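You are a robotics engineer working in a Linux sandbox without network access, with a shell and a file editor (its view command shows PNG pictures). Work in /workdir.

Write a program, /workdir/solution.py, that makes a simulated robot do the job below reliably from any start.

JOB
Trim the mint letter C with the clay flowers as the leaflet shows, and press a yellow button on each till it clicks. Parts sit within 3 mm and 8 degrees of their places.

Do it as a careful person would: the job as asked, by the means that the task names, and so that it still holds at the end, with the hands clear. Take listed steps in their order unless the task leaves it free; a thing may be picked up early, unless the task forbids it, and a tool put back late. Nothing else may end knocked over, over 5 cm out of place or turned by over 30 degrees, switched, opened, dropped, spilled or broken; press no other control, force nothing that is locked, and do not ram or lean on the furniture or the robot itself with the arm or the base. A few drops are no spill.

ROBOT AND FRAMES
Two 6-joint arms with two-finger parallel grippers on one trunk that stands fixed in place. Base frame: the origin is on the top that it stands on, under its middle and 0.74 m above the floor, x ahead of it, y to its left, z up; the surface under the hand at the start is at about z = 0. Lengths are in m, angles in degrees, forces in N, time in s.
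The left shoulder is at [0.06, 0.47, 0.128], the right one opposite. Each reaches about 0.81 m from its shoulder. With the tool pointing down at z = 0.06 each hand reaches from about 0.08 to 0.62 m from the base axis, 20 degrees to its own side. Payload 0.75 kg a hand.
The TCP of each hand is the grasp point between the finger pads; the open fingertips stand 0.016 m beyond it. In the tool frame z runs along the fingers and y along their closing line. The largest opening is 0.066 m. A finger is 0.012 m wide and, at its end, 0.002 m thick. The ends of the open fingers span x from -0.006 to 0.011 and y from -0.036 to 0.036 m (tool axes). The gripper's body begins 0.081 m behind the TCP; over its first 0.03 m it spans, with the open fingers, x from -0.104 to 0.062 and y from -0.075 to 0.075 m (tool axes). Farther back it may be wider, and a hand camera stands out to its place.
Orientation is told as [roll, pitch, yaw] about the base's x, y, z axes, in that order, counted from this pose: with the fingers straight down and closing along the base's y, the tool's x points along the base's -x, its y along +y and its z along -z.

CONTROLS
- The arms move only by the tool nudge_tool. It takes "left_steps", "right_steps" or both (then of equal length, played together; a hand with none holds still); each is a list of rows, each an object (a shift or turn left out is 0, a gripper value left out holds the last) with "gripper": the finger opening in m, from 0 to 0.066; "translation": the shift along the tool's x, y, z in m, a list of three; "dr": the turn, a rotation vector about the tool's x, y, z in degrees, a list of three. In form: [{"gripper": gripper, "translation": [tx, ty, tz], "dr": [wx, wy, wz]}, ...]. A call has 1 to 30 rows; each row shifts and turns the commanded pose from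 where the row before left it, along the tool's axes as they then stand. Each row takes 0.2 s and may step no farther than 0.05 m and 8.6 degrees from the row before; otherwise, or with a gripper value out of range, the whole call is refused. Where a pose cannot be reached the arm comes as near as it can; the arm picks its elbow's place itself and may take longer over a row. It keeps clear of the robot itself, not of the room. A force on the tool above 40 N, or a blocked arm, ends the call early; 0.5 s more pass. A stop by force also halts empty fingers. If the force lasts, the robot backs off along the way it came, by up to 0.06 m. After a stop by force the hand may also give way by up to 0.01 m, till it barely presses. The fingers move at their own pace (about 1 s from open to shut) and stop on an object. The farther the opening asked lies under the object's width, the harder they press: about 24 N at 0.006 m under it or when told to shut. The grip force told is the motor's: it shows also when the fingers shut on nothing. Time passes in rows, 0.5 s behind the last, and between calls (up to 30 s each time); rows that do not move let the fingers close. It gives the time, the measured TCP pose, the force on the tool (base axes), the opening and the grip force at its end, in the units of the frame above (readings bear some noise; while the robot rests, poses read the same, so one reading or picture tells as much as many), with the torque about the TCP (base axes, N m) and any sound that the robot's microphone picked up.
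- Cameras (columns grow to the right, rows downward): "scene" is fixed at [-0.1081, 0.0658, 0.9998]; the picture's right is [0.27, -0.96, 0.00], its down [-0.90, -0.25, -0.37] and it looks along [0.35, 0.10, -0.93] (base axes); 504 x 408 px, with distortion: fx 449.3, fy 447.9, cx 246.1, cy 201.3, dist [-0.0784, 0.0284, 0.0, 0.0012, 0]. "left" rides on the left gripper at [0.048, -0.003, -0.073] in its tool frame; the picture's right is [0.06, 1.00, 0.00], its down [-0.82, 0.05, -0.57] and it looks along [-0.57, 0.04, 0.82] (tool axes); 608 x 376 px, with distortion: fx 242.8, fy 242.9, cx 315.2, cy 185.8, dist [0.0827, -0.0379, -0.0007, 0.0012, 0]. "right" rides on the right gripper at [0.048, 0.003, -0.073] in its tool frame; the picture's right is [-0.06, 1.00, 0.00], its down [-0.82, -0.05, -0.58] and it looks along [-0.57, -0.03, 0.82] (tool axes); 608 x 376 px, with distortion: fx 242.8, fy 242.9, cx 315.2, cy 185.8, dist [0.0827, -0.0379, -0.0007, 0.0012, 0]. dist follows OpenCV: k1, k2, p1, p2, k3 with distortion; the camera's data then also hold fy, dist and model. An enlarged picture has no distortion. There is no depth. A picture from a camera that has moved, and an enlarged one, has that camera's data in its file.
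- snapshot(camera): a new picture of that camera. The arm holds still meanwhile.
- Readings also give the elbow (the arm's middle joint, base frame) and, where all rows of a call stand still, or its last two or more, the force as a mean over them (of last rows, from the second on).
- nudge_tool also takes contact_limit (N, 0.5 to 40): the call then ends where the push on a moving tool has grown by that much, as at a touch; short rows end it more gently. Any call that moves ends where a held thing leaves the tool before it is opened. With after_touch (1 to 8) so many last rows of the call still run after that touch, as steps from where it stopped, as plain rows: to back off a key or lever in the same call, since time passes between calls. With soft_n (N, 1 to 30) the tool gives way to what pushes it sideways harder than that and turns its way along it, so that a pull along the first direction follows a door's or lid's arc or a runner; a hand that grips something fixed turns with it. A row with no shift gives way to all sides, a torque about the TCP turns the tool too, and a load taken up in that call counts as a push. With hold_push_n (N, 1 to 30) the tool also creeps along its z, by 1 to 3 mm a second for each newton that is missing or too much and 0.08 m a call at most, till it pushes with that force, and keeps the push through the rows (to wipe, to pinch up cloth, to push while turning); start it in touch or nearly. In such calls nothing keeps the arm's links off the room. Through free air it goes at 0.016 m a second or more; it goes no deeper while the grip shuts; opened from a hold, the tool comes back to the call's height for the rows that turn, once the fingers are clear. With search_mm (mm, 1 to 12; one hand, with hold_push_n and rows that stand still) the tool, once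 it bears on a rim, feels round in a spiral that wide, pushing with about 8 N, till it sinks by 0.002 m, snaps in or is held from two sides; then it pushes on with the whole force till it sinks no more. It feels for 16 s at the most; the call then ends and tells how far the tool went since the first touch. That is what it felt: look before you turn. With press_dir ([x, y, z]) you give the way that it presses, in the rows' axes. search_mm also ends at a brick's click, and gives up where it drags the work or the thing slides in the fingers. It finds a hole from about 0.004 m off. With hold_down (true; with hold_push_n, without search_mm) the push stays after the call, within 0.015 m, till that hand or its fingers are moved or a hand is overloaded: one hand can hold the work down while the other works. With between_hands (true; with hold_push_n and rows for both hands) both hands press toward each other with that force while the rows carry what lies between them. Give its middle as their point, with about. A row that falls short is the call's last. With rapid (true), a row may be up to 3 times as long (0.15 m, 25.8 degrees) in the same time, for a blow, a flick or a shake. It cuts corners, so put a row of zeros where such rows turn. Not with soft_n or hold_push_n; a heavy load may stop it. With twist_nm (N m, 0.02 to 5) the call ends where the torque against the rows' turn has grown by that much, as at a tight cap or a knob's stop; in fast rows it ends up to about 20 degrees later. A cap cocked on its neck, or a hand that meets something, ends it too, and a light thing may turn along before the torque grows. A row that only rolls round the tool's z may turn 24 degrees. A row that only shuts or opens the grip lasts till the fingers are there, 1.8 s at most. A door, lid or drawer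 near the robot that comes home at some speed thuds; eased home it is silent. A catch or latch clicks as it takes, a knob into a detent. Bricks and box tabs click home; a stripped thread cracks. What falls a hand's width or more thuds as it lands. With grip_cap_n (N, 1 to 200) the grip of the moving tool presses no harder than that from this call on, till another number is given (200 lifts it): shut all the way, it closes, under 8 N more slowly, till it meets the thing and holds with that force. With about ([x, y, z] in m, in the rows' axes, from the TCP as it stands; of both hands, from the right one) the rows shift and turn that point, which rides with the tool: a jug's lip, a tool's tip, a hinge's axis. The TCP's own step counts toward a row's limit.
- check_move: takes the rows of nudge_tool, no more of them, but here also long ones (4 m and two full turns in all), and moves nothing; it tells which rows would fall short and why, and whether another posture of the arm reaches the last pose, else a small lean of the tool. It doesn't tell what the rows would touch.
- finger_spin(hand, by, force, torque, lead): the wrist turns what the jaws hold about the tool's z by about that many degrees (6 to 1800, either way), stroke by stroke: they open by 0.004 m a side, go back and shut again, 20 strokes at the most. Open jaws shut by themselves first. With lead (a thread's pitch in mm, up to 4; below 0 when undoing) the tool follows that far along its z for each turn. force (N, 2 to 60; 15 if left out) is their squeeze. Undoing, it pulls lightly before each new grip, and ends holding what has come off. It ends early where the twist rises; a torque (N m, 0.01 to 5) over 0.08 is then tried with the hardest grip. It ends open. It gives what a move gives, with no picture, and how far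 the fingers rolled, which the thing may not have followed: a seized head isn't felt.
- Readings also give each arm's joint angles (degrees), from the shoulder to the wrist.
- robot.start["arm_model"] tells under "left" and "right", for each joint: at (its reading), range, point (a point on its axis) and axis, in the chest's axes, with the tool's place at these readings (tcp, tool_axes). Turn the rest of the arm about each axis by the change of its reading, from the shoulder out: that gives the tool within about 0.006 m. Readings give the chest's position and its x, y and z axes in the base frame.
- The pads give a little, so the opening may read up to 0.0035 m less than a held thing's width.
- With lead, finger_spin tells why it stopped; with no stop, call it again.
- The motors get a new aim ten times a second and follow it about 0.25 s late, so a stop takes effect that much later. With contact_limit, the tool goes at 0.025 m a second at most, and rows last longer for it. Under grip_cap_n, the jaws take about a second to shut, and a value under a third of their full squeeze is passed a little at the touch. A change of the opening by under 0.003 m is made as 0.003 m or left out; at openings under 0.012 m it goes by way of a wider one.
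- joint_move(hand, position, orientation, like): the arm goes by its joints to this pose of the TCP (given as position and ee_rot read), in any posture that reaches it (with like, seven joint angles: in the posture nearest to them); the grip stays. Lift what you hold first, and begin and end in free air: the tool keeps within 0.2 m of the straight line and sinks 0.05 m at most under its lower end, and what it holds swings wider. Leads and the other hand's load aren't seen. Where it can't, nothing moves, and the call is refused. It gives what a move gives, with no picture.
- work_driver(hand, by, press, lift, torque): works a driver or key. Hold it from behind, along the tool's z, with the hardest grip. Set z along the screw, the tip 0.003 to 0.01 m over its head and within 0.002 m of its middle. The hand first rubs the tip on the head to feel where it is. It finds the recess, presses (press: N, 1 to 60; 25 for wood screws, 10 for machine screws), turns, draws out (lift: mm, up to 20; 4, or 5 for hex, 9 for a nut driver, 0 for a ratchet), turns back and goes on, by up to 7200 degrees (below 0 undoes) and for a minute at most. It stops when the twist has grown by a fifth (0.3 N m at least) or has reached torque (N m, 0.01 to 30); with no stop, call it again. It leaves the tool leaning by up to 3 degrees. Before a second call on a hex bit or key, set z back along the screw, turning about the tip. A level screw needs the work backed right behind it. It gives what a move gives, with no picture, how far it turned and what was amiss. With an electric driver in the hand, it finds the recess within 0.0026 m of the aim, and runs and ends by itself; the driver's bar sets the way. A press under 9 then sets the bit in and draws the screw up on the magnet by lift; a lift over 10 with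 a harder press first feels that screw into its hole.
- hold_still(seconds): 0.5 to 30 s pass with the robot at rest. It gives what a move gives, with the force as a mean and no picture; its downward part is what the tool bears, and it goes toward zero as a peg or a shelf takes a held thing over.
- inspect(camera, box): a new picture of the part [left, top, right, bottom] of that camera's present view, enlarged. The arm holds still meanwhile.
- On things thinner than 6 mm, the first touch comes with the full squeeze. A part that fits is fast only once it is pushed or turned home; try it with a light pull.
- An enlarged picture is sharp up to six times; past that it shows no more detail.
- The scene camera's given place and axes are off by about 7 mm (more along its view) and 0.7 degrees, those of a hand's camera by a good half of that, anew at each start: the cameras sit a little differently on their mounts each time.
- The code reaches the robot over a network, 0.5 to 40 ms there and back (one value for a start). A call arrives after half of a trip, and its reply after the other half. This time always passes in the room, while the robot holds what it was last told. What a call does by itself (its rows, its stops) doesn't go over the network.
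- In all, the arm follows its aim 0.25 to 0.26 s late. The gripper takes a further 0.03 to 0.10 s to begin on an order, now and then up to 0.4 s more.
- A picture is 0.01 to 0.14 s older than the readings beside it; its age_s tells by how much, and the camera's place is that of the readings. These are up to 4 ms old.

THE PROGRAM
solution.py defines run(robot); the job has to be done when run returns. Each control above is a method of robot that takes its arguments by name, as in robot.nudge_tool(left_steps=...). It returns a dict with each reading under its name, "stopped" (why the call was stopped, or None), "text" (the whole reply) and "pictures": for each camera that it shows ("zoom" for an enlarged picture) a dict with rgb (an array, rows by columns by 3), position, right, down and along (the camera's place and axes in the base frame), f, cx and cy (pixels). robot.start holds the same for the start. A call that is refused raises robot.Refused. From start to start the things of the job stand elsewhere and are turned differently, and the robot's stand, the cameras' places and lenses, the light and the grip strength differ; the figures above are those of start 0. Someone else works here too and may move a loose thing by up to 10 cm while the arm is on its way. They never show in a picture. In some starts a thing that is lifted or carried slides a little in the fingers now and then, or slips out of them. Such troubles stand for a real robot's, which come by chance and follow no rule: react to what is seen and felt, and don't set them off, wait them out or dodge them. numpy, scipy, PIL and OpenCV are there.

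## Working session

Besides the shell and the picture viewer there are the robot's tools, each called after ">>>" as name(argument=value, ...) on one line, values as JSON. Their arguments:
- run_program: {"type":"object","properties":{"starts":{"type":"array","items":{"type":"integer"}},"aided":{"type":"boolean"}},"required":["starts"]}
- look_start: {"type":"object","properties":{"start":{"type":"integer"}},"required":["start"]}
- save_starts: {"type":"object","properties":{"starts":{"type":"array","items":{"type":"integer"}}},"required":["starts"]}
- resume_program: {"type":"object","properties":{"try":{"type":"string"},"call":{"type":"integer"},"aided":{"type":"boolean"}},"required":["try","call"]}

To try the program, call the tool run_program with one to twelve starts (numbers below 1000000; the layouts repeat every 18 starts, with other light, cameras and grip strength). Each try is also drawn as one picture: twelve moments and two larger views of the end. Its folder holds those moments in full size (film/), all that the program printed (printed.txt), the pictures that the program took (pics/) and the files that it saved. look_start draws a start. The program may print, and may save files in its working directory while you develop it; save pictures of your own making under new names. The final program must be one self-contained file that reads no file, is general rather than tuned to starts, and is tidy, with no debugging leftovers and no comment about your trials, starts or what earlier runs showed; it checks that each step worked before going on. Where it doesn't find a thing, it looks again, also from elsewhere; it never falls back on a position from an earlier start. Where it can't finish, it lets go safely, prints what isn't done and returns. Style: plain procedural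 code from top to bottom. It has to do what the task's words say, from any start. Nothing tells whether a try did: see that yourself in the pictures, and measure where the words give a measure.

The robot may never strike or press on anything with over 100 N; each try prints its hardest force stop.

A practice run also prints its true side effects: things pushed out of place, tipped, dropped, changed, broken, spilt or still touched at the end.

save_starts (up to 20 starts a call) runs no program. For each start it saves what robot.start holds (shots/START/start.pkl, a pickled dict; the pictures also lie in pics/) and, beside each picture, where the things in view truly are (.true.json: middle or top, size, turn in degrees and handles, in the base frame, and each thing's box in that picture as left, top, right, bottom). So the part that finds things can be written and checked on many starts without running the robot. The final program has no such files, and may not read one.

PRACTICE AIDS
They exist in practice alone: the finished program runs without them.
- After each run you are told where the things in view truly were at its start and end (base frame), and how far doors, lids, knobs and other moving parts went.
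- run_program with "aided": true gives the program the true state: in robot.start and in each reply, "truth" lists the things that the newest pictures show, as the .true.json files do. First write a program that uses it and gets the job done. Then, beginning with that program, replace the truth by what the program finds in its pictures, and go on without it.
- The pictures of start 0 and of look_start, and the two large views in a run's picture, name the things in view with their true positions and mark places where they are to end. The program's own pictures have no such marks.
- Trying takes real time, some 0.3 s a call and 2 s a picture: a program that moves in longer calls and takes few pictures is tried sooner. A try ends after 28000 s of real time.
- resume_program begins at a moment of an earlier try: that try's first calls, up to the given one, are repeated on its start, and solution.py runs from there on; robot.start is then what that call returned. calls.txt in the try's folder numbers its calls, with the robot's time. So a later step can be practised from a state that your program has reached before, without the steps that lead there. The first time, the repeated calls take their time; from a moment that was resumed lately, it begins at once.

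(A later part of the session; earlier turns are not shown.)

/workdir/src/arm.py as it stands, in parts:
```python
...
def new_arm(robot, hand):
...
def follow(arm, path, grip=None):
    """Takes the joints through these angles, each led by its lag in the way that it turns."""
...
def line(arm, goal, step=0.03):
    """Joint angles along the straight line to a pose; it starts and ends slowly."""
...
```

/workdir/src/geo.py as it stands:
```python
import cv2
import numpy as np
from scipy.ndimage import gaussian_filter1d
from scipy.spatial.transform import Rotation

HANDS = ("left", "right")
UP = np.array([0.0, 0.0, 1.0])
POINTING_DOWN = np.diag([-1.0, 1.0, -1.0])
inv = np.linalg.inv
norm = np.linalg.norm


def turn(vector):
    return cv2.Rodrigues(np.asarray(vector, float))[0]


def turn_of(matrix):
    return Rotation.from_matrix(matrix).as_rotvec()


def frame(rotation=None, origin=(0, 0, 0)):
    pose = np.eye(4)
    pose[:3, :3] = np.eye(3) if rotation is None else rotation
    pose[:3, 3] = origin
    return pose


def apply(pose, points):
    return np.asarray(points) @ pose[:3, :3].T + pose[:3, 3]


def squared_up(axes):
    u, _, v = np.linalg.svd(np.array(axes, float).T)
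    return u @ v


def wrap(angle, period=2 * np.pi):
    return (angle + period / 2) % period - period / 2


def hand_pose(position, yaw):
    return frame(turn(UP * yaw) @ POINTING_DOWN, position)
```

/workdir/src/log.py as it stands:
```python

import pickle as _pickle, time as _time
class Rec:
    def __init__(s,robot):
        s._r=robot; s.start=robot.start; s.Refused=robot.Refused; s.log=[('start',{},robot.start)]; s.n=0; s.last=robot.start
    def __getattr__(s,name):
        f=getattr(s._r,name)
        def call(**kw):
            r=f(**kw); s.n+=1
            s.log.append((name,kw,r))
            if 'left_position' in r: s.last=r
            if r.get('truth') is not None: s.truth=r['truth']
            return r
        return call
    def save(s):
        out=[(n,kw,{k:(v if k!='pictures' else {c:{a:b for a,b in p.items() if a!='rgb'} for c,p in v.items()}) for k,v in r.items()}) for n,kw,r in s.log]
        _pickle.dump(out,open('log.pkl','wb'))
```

View /workdir/v/a.png

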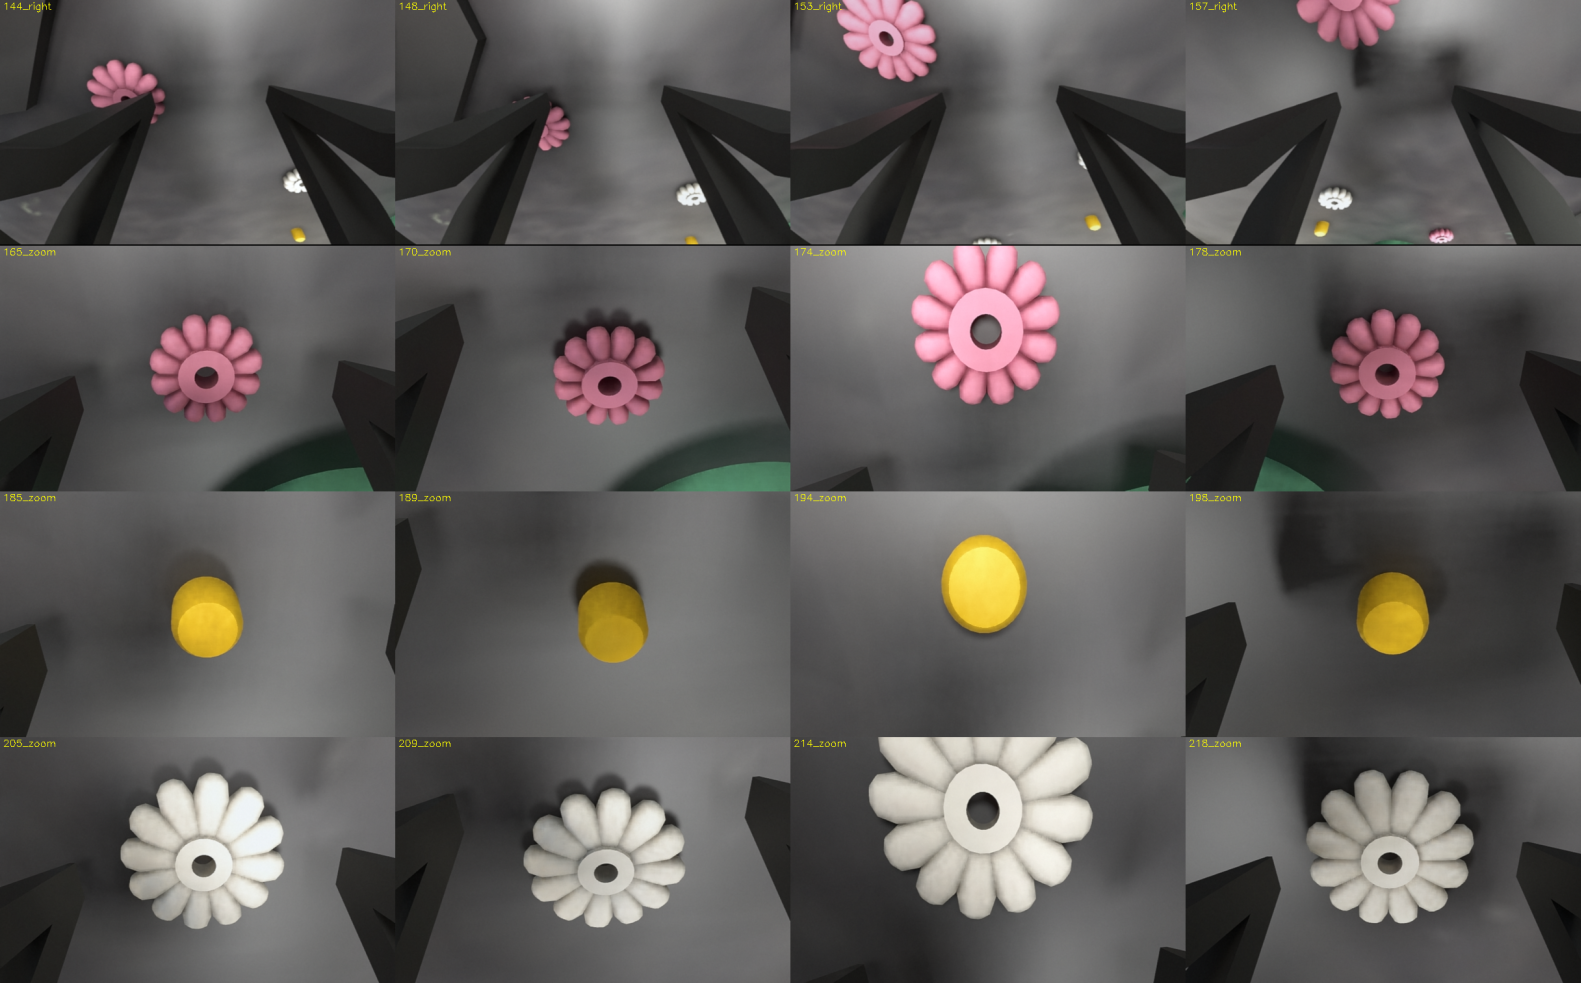

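View /workdir/v/b.png

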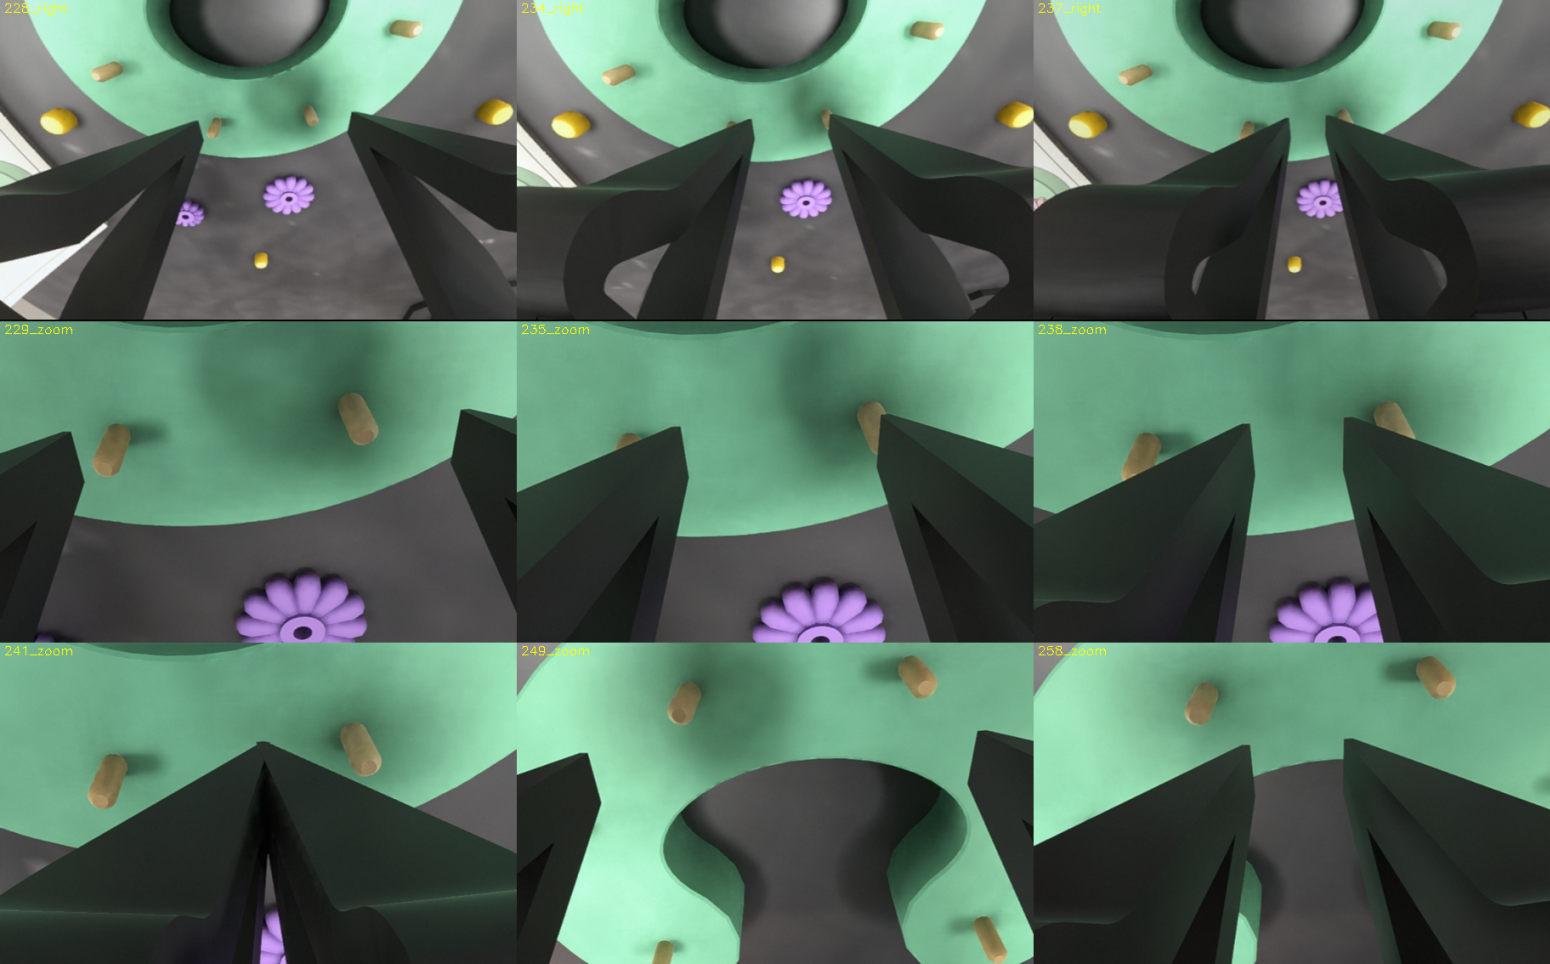

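```bash
cd /workdir; cat src/geo.py src/arm.py src/log.py > solution.py; cat >> solution.py <<'E'
def run(robot):
    robot=Rec(robot)
    A={h:new_arm(robot,h) for h in HANDS}
    for h,s in (('left',1),('right',-1)):
        a=A[h]; follow(a,line(a,hand_pose([0.28,0.45*s,0.25],np.radians(-70*s))))
    for c in ('left','right','scene'): r=robot.snapshot(camera=c)
    b=[t for t in r['truth'] if t['name']=='leaflet'][0]['box']
    robot.inspect(camera='scene',box=[max(0,b[0]),max(0,b[1]),min(504,b[2]),min(408,b[3])])
    robot.save()
E
cat > last.sh <<'E'
#!/bin/bash
ls -d runs/* | tail -${1:-1}
E
chmod +x last.sh
```

```text
(no output)
```

>>> run_program(starts=[18,19,20,21,22,23,24,25,26], aided=true)

```text
start 18: the program crashed; ended at 7 s after 5 calls; force stops 0; side effects: none; picture: runs/007_start18/film.png
truly, at the start (base frame, m): pegged cee letter middle [0.35, 0.059, 0.024], turned -90.0 degrees; large clay flower middle [0.285, -0.233, 0.005], turned 111.0 degrees; small clay flower middle [0.429, 0.267, 0.005], turned 32.0 degrees; large clay flower middle [0.182, 0.059, 0.005], turned -80.0 degrees; small clay flower middle [0.313, -0.133, 0.005], turned 3.0 degrees; large clay flower middle [0.079, -0.195, 0.005], turned -42.0 degrees; small clay flower middle [0.197, 0.373, 0.005], turned 74.0 degrees; flower button middle [0.294, -0.059, 0.007], turned 125.0 degrees; flower button middle [0.434, 0.391, 0.007], turned 96.0 degrees; flower button middle [0.486, 0.036, 0.007], turned -67.0 degrees; flower button middle [0.408, -0.086, 0.007], turned 137.0 degrees; flower button middle [0.511, -0.199, 0.007], turned -127.0 degrees; flower button middle [0.34, 0.161, 0.007], turned -3.0 degrees
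truly, at the end (base frame, m): pegged cee letter middle [0.35, 0.059, 0.024], turned -90.0 degrees; large clay flower middle [0.285, -0.233, 0.005], turned 111.0 degrees; small clay flower middle [0.429, 0.267, 0.005], turned 32.0 degrees; large clay flower middle [0.182, 0.059, 0.005], turned -80.0 degrees; small clay flower middle [0.313, -0.133, 0.005], turned 3.0 degrees; large clay flower middle [0.079, -0.195, 0.005], turned -42.0 degrees; small clay flower middle [0.197, 0.373, 0.005], turned 74.0 degrees; flower button middle [0.294, -0.059, 0.007], turned 125.0 degrees; flower button middle [0.434, 0.391, 0.007], turned 96.0 degrees; flower button middle [0.486, 0.036, 0.007], turned -67.0 degrees; flower button middle [0.408, -0.086, 0.007], turned 137.0 degrees; flower button middle [0.511, -0.199, 0.007], turned -127.0 degrees; flower button middle [0.34, 0.161, 0.007], turned -3.0 degrees
Traceback (most recent call last):
  File "solution.py", line 193, in run
    b=[t for t in r['truth'] if t['name']=='leaflet'][0]['box']
      ~~~~~~~~~~~~~~~~~~~~~~~~~~~~~~~~~~~~~~~~~~~~~~~^^^
IndexError: list index out of range

start 19: the program crashed; ended at 6 s after 5 calls; force stops 0; side effects: none; picture: runs/007_start19/film.png
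truly, at the start (base frame, m): pegged cee letter middle [0.24, -0.087, 0.024], turned -97.0 degrees; large clay flower middle [-0.029, -0.291, 0.005], turned -152.0 degrees; small clay flower middle [0.275, 0.137, 0.005], turned -168.0 degrees; large clay flower middle [0.132, 0.288, 0.005], turned -94.0 degrees; small clay flower middle [0.096, -0.205, 0.005], turned -68.0 degrees; large clay flower middle [0.106, 0.053, 0.005], turned -170.0 degrees; small clay flower middle [0.245, 0.243, 0.005], turned -132.0 degrees; flower button middle [0.209, 0.028, 0.007], turned -98.0 degrees; flower button middle [0.095, -0.128, 0.007], turned 84.0 degrees; flower button middle [0.2, 0.081, 0.007], turned -41.0 degrees; flower button middle [0.051, -0.074, 0.007], turned 60.0 degrees; flower button middle [0.058, -0.275, 0.007], turned 83.0 degrees; leaflet middle [0.506, -0.064, 0.133], turned -90.0 degrees
truly, at the end (base frame, m): pegged cee letter middle [0.24, -0.087, 0.024], turned -97.0 degrees; large clay flower middle [-0.029, -0.291, 0.005], turned -152.0 degrees; small clay flower middle [0.275, 0.137, 0.005], turned -168.0 degrees; large clay flower middle [0.132, 0.288, 0.005], turned -94.0 degrees; small clay flower middle [0.096, -0.205, 0.005], turned -68.0 degrees; large clay flower middle [0.106, 0.053, 0.005], turned -170.0 degrees; small clay flower middle [0.245, 0.243, 0.005], turned -132.0 degrees; flower button middle [0.209, 0.028, 0.007], turned -98.0 degrees; flower button middle [0.095, -0.128, 0.007], turned 84.0 degrees; flower button middle [0.2, 0.081, 0.007], turned -41.0 degrees; flower button middle [0.051, -0.074, 0.007], turned 60.0 degrees; flower button middle [0.058, -0.275, 0.007], turned 83.0 degrees
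Traceback (most recent call last):
  File "solution.py", line 193, in run
    b=[t for t in r['truth'] if t['name']=='leaflet'][0]['box']
      ~~~~~~~~~~~~~~~~~~~~~~~~~~~~~~~~~~~~~~~~~~~~~~~^^^
IndexError: list index out of range

start 20: the program crashed; ended at 7 s after 5 calls; force stops 0; side effects: none; picture: runs/007_start20/film.png
truly, at the start (base frame, m): pegged cee letter middle [0.264, -0.025, 0.024], turned -91.0 degrees; large clay flower middle [0.184, -0.303, 0.005], turned -112.0 degrees; small clay flower middle [0.223, 0.093, 0.005], turned -73.0 degrees; large clay flower middle [0.111, 0.048, 0.005], turned 39.0 degrees; small clay flower middle [0.416, -0.201, 0.005], turned -55.0 degrees; large clay flower middle [0.17, -0.214, 0.005], turned -8.0 degrees; small clay flower middle [0.079, -0.071, 0.005], turned -152.0 degrees; flower button middle [0.122, 0.25, 0.007], turned 162.0 degrees; flower button middle [0.276, 0.208, 0.007], turned 61.0 degrees; flower button middle [0.17, 0.152, 0.007], turned -110.0 degrees; flower button middle [0.108, -0.019, 0.007], turned -50.0 degrees; flower button middle [0.102, -0.274, 0.007], turned 154.0 degrees; flower button middle [0.111, -0.19, 0.007], turned -39.0 degrees; leaflet middle [0.559, 0.024, 0.133], turned -89.0 degrees
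truly, at the end (base frame, m): pegged cee letter middle [0.264, -0.025, 0.024], turned -91.0 degrees; large clay flower middle [0.184, -0.303, 0.005], turned -112.0 degrees; small clay flower middle [0.223, 0.093, 0.005], turned -73.0 degrees; large clay flower middle [0.111, 0.048, 0.005], turned 39.0 degrees; small clay flower middle [0.416, -0.201, 0.005], turned -55.0 degrees; large clay flower middle [0.17, -0.214, 0.005], turned -8.0 degrees; small clay flower middle [0.079, -0.071, 0.005], turned -152.0 degrees; flower button middle [0.122, 0.25, 0.007], turned 162.0 degrees; flower button middle [0.276, 0.208, 0.007], turned 61.0 degrees; flower button middle [0.17, 0.152, 0.007], turned -110.0 degrees; flower button middle [0.108, -0.019, 0.007], turned -50.0 degrees; flower button middle [0.102, -0.274, 0.007], turned 154.0 degrees; flower button middle [0.111, -0.19, 0.007], turned -39.0 degrees
Traceback (most recent call last):
  File "solution.py", line 193, in run
    b=[t for t in r['truth'] if t['name']=='leaflet'][0]['box']
      ~~~~~~~~~~~~~~~~~~~~~~~~~~~~~~~~~~~~~~~~~~~~~~~^^^
IndexError: list index out of range

start 21: the program crashed; ended at 6 s after 5 calls; force stops 0; side effects: none; picture: runs/007_start21/film.png
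truly, at the start (base frame, m): pegged cee letter middle [0.311, -0.026, 0.024], turned -91.0 degrees; large clay flower middle [0.471, -0.159, 0.005], turned -23.0 degrees; small clay flower middle [0.121, -0.002, 0.005], turned 21.0 degrees; large clay flower middle [0.195, 0.101, 0.005], turned -4.0 degrees; small clay flower middle [0.437, -0.259, 0.005], turned -59.0 degrees; large clay flower middle [0.194, -0.304, 0.005], turned -134.0 degrees; small clay flower middle [0.347, 0.252, 0.005], turned -17.0 degrees; flower button middle [0.28, 0.083, 0.007], turned -96.0 degrees; flower button middle [0.402, 0.191, 0.007], turned -177.0 degrees; flower button middle [0.256, -0.139, 0.007], turned 71.0 degrees; flower button middle [0.203, -0.161, 0.007], turned -170.0 degrees; flower button middle [0.324, -0.305, 0.007], turned -98.0 degrees; flower button middle [0.291, -0.241, 0.007], turned -137.0 degrees; leaflet middle [0.613, 0.134, 0.133], turned -90.0 degrees
truly, at the end (base frame, m): pegged cee letter middle [0.311, -0.026, 0.024], turned -91.0 degrees; large clay flower middle [0.471, -0.159, 0.005], turned -23.0 degrees; small clay flower middle [0.121, -0.002, 0.005], turned 21.0 degrees; large clay flower middle [0.195, 0.101, 0.005], turned -4.0 degrees; small clay flower middle [0.437, -0.259, 0.005], turned -59.0 degrees; large clay flower middle [0.194, -0.304, 0.005], turned -134.0 degrees; small clay flower middle [0.347, 0.252, 0.005], turned -17.0 degrees; flower button middle [0.28, 0.083, 0.007], turned -96.0 degrees; flower button middle [0.402, 0.191, 0.007], turned -177.0 degrees; flower button middle [0.256, -0.139, 0.007], turned 71.0 degrees; flower button middle [0.203, -0.161, 0.007], turned -170.0 degrees; flower button middle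 [0.324, -0.305, 0.007], turned -98.0 degrees; flower button middle [0.291, -0.241, 0.007], turned -137.0 degrees
Traceback (most recent call last):
  File "solution.py", line 193, in run
    b=[t for t in r['truth'] if t['name']=='leaflet'][0]['box']
      ~~~~~~~~~~~~~~~~~~~~~~~~~~~~~~~~~~~~~~~~~~~~~~~^^^
IndexError: list index out of range

start 22: the program crashed; ended at 6 s after 5 calls; force stops 0; side effects: none; picture: runs/007_start22/film.png
truly, at the start (base frame, m): pegged cee letter middle [0.316, -0.067, 0.024], turned -160.0 degrees; large clay flower middle [0.338, -0.352, 0.005], turned -86.0 degrees; small clay flower middle [0.376, 0.235, 0.005], turned 52.0 degrees; large clay flower middle [0.245, 0.203, 0.005], turned 122.0 degrees; small clay flower middle [0.309, -0.231, 0.005], turned -87.0 degrees; large clay flower middle [0.214, -0.339, 0.005], turned -111.0 degrees; small clay flower middle [0.175, 0.007, 0.005], turned -50.0 degrees; flower button middle [0.432, 0.247, 0.007], turned -20.0 degrees; flower button middle [0.146, 0.056, 0.007], turned -11.0 degrees; flower button middle [0.353, 0.089, 0.007], turned 41.0 degrees; flower button middle [0.217, 0.087, 0.007], turned 84.0 degrees; flower button middle [0.163, -0.213, 0.007], turned 77.0 degrees; flower button middle [0.29, -0.278, 0.007], turned -117.0 degrees; leaflet middle [0.583, -0.102, 0.133], turned -85.0 degrees
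truly, at the end (base frame, m): pegged cee letter middle [0.316, -0.067, 0.024], turned -160.0 degrees; large clay flower middle [0.338, -0.352, 0.005], turned -86.0 degrees; small clay flower middle [0.376, 0.235, 0.005], turned 52.0 degrees; large clay flower middle [0.245, 0.203, 0.005], turned 122.0 degrees; small clay flower middle [0.309, -0.231, 0.005], turned -87.0 degrees; large clay flower middle [0.214, -0.339, 0.005], turned -111.0 degrees; small clay flower middle [0.175, 0.007, 0.005], turned -50.0 degrees; flower button middle [0.432, 0.247, 0.007], turned -20.0 degrees; flower button middle [0.146, 0.056, 0.007], turned -11.0 degrees; flower button middle [0.353, 0.089, 0.007], turned 41.0 degrees; flower button middle [0.217, 0.087, 0.007], turned 84.0 degrees; flower button middle [0.163, -0.213, 0.007], turned 77.0 degrees; flower button middle [0.29, -0.278, 0.007], turned -117.0 degrees
Traceback (most recent call last):
  File "solution.py", line 193, in run
    b=[t for t in r['truth'] if t['name']=='leaflet'][0]['box']
      ~~~~~~~~~~~~~~~~~~~~~~~~~~~~~~~~~~~~~~~~~~~~~~~^^^
IndexError: list index out of range

start 23: the program crashed; ended at 6 s after 5 calls; force stops 0; side effects: none; picture: runs/007_start23/film.png
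truly, at the start (base frame, m): pegged cee letter middle [0.249, -0.045, 0.024], turned -80.0 degrees; large clay flower middle [0.316, -0.39, 0.005], turned 72.0 degrees; small clay flower middle [0.084, -0.173, 0.005], turned 50.0 degrees; large clay flower middle [0.318, 0.142, 0.005], turned 71.0 degrees; small clay flower middle [0.192, -0.275, 0.005], turned 0.0 degrees; large clay flower middle [0.424, -0.411, 0.005], turned 3.0 degrees; small clay flower middle [0.196, 0.104, 0.005], turned -40.0 degrees; flower button middle [0.252, 0.092, 0.007], turned -35.0 degrees; flower button middle [0.41, 0.11, 0.007], turned -7.0 degrees; flower button middle [0.327, 0.211, 0.007], turned 63.0 degrees; flower button middle [0.187, -0.208, 0.007], turned 56.0 degrees; flower button middle [0.391, -0.093, 0.007], turned 64.0 degrees; flower button middle [0.094, -0.308, 0.007], turned -41.0 degrees; leaflet middle [0.588, 0.021, 0.133], turned -86.0 degrees
truly, at the end (base frame, m): pegged cee letter middle [0.249, -0.045, 0.024], turned -80.0 degrees; large clay flower middle [0.316, -0.39, 0.005], turned 72.0 degrees; small clay flower middle [0.084, -0.173, 0.005], turned 50.0 degrees; large clay flower middle [0.318, 0.142, 0.005], turned 71.0 degrees; small clay flower middle [0.192, -0.275, 0.005], turned 0.0 degrees; large clay flower middle [0.424, -0.411, 0.005], turned 3.0 degrees; small clay flower middle [0.196, 0.104, 0.005], turned -40.0 degrees; flower button middle [0.252, 0.092, 0.007], turned -35.0 degrees; flower button middle [0.41, 0.11, 0.007], turned -7.0 degrees; flower button middle [0.327, 0.211, 0.007], turned 63.0 degrees; flower button middle [0.187, -0.208, 0.007], turned 56.0 degrees; flower button middle [0.391, -0.093, 0.007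], turned 64.0 degrees; flower button middle [0.094, -0.308, 0.007], turned -41.0 degrees
Traceback (most recent call last):
  File "solution.py", line 193, in run
    b=[t for t in r['truth'] if t['name']=='leaflet'][0]['box']
      ~~~~~~~~~~~~~~~~~~~~~~~~~~~~~~~~~~~~~~~~~~~~~~~^^^
IndexError: list index out of range

start 24: the program crashed; ended at 6 s after 5 calls; force stops 0; side effects: none; picture: runs/007_start24/film.png
truly, at the start (base frame, m): pegged cee letter middle [0.364, -0.01, 0.024], turned -90.0 degrees; large clay flower middle [0.47, -0.359, 0.005], turned 106.0 degrees; small clay flower middle [0.216, -0.066, 0.005], turned -173.0 degrees; large clay flower middle [0.351, 0.129, 0.005], turned 170.0 degrees; small clay flower middle [0.284, -0.223, 0.005], turned 21.0 degrees; large clay flower middle [0.172, -0.305, 0.005], turned 1.0 degrees; small clay flower middle [0.456, 0.137, 0.005], turned -172.0 degrees; flower button middle [0.394, 0.238, 0.007], turned 177.0 degrees; flower button middle [0.163, 0.164, 0.007], turned 62.0 degrees; flower button middle [0.507, 0.027, 0.007], turned 149.0 degrees; flower button middle [0.197, 0.064, 0.007], turned 85.0 degrees; flower button middle [0.415, -0.205, 0.007], turned 125.0 degrees; flower button middle [0.345, -0.176, 0.007], turned 11.0 degrees; leaflet middle [0.641, -0.066, 0.133], turned -88.0 degrees
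truly, at the end (base frame, m): pegged cee letter middle [0.364, -0.01, 0.024], turned -90.0 degrees; large clay flower middle [0.47, -0.359, 0.005], turned 106.0 degrees; small clay flower middle [0.216, -0.066, 0.005], turned -173.0 degrees; large clay flower middle [0.351, 0.129, 0.005], turned 170.0 degrees; small clay flower middle [0.284, -0.223, 0.005], turned 21.0 degrees; large clay flower middle [0.172, -0.305, 0.005], turned 1.0 degrees; small clay flower middle [0.456, 0.137, 0.005], turned -172.0 degrees; flower button middle [0.394, 0.238, 0.007], turned 177.0 degrees; flower button middle [0.163, 0.164, 0.007], turned 62.0 degrees; flower button middle [0.507, 0.027, 0.007], turned 149.0 degrees; flower button middle [0.197, 0.064, 0.007], turned 85.0 degrees; flower button middle [0.415, -0.205, 0.007], turned 125.0 degrees; flower button middle [0.345, -0.176, 0.007], turned 11.0 degrees
Traceback (most recent call last):
  File "solution.py", line 193, in run
    b=[t for t in r['truth'] if t['name']=='leaflet'][0]['box']
      ~~~~~~~~~~~~~~~~~~~~~~~~~~~~~~~~~~~~~~~~~~~~~~~^^^
IndexError: list index out of range

start 25: the program crashed; ended at 6 s after 5 calls; force stops 0; side effects: none; picture: runs/007_start25/film.png
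truly, at the start (base frame, m): pegged cee letter middle [0.3, -0.041, 0.024], turned -90.0 degrees; large clay flower middle [0.27, -0.197, 0.005], turned -173.0 degrees; small clay flower middle [0.403, -0.202, 0.005], turned -114.0 degrees; large clay flower middle [0.389, 0.291, 0.005], turned -162.0 degrees; small clay flower middle [0.277, -0.341, 0.005], turned -129.0 degrees; large clay flower middle [0.118, -0.138, 0.005], turned 135.0 degrees; small clay flower middle [0.229, 0.082, 0.005], turned 43.0 degrees; flower button middle [0.459, -0.03, 0.007], turned -147.0 degrees; flower button middle [0.106, 0.19, 0.007], turned -120.0 degrees; flower button middle [0.257, 0.136, 0.007], turned 75.0 degrees; flower button middle [0.097, 0.043, 0.007], turned 40.0 degrees; flower button middle [0.302, -0.43, 0.007], turned -31.0 degrees; flower button middle [0.323, -0.27, 0.007], turned -127.0 degrees; leaflet middle [0.589, -0.118, 0.133], turned -91.0 degrees
truly, at the end (base frame, m): pegged cee letter middle [0.3, -0.041, 0.024], turned -90.0 degrees; large clay flower middle [0.27, -0.197, 0.005], turned -173.0 degrees; small clay flower middle [0.403, -0.202, 0.005], turned -114.0 degrees; large clay flower middle [0.389, 0.291, 0.005], turned -162.0 degrees; small clay flower middle [0.277, -0.341, 0.005], turned -129.0 degrees; large clay flower middle [0.118, -0.138, 0.005], turned 135.0 degrees; small clay flower middle [0.229, 0.082, 0.005], turned 43.0 degrees; flower button middle [0.459, -0.03, 0.007], turned -147.0 degrees; flower button middle [0.106, 0.19, 0.007], turned -120.0 degrees; flower button middle [0.257, 0.136, 0.007], turned 75.0 degrees; flower button middle [0.097, 0.043, 0.007], turned 40.0 degrees; flower button middle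 [0.302, -0.43, 0.007], turned -31.0 degrees; flower button middle [0.323, -0.27, 0.007], turned -127.0 degrees
Traceback (most recent call last):
  File "solution.py", line 193, in run
    b=[t for t in r['truth'] if t['name']=='leaflet'][0]['box']
      ~~~~~~~~~~~~~~~~~~~~~~~~~~~~~~~~~~~~~~~~~~~~~~~^^^
IndexError: list index out of range

start 26: the program crashed; ended at 7 s after 5 calls; force stops 0; side effects: none; picture: runs/007_start26/film.png
truly, at the start (base frame, m): pegged cee letter middle [0.341, -0.069, 0.024], turned -102.0 degrees; large clay flower middle [0.435, -0.25, 0.005], turned 53.0 degrees; small clay flower middle [0.276, 0.151, 0.005], turned 27.0 degrees; large clay flower middle [0.346, 0.298, 0.005], turned -46.0 degrees; small clay flower middle [0.173, -0.162, 0.005], turned -27.0 degrees; large clay flower middle [0.112, -0.052, 0.005], turned -38.0 degrees; small clay flower middle [0.469, 0.147, 0.005], turned -163.0 degrees; flower button middle [0.15, 0.14, 0.007], turned 4.0 degrees; flower button middle [0.347, 0.049, 0.007], turned -112.0 degrees; flower button middle [0.427, 0.221, 0.007], turned -31.0 degrees; flower button middle [0.392, 0.148, 0.007], turned 65.0 degrees; flower button middle [0.316, -0.228, 0.007], turned 66.0 degrees; leaflet middle [0.63, 0.061, 0.133], turned -84.0 degrees
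truly, at the end (base frame, m): pegged cee letter middle [0.341, -0.069, 0.024], turned -102.0 degrees; large clay flower middle [0.435, -0.25, 0.005], turned 53.0 degrees; small clay flower middle [0.276, 0.151, 0.005], turned 27.0 degrees; large clay flower middle [0.346, 0.298, 0.005], turned -46.0 degrees; small clay flower middle [0.173, -0.162, 0.005], turned -27.0 degrees; large clay flower middle [0.112, -0.052, 0.005], turned -38.0 degrees; small clay flower middle [0.469, 0.147, 0.005], turned -163.0 degrees; flower button middle [0.15, 0.14, 0.007], turned 4.0 degrees; flower button middle [0.347, 0.049, 0.007], turned -112.0 degrees; flower button middle [0.427, 0.221, 0.007], turned -31.0 degrees; flower button middle [0.392, 0.148, 0.007], turned 65.0 degrees; flower button middle [0.316, -0.228, 0.007], turned 66.0 degrees
Traceback (most recent call last):
  File "solution.py", line 193, in run
    b=[t for t in r['truth'] if t['name']=='leaflet'][0]['box']
      ~~~~~~~~~~~~~~~~~~~~~~~~~~~~~~~~~~~~~~~~~~~~~~~^^^
IndexError: list index out of range
```

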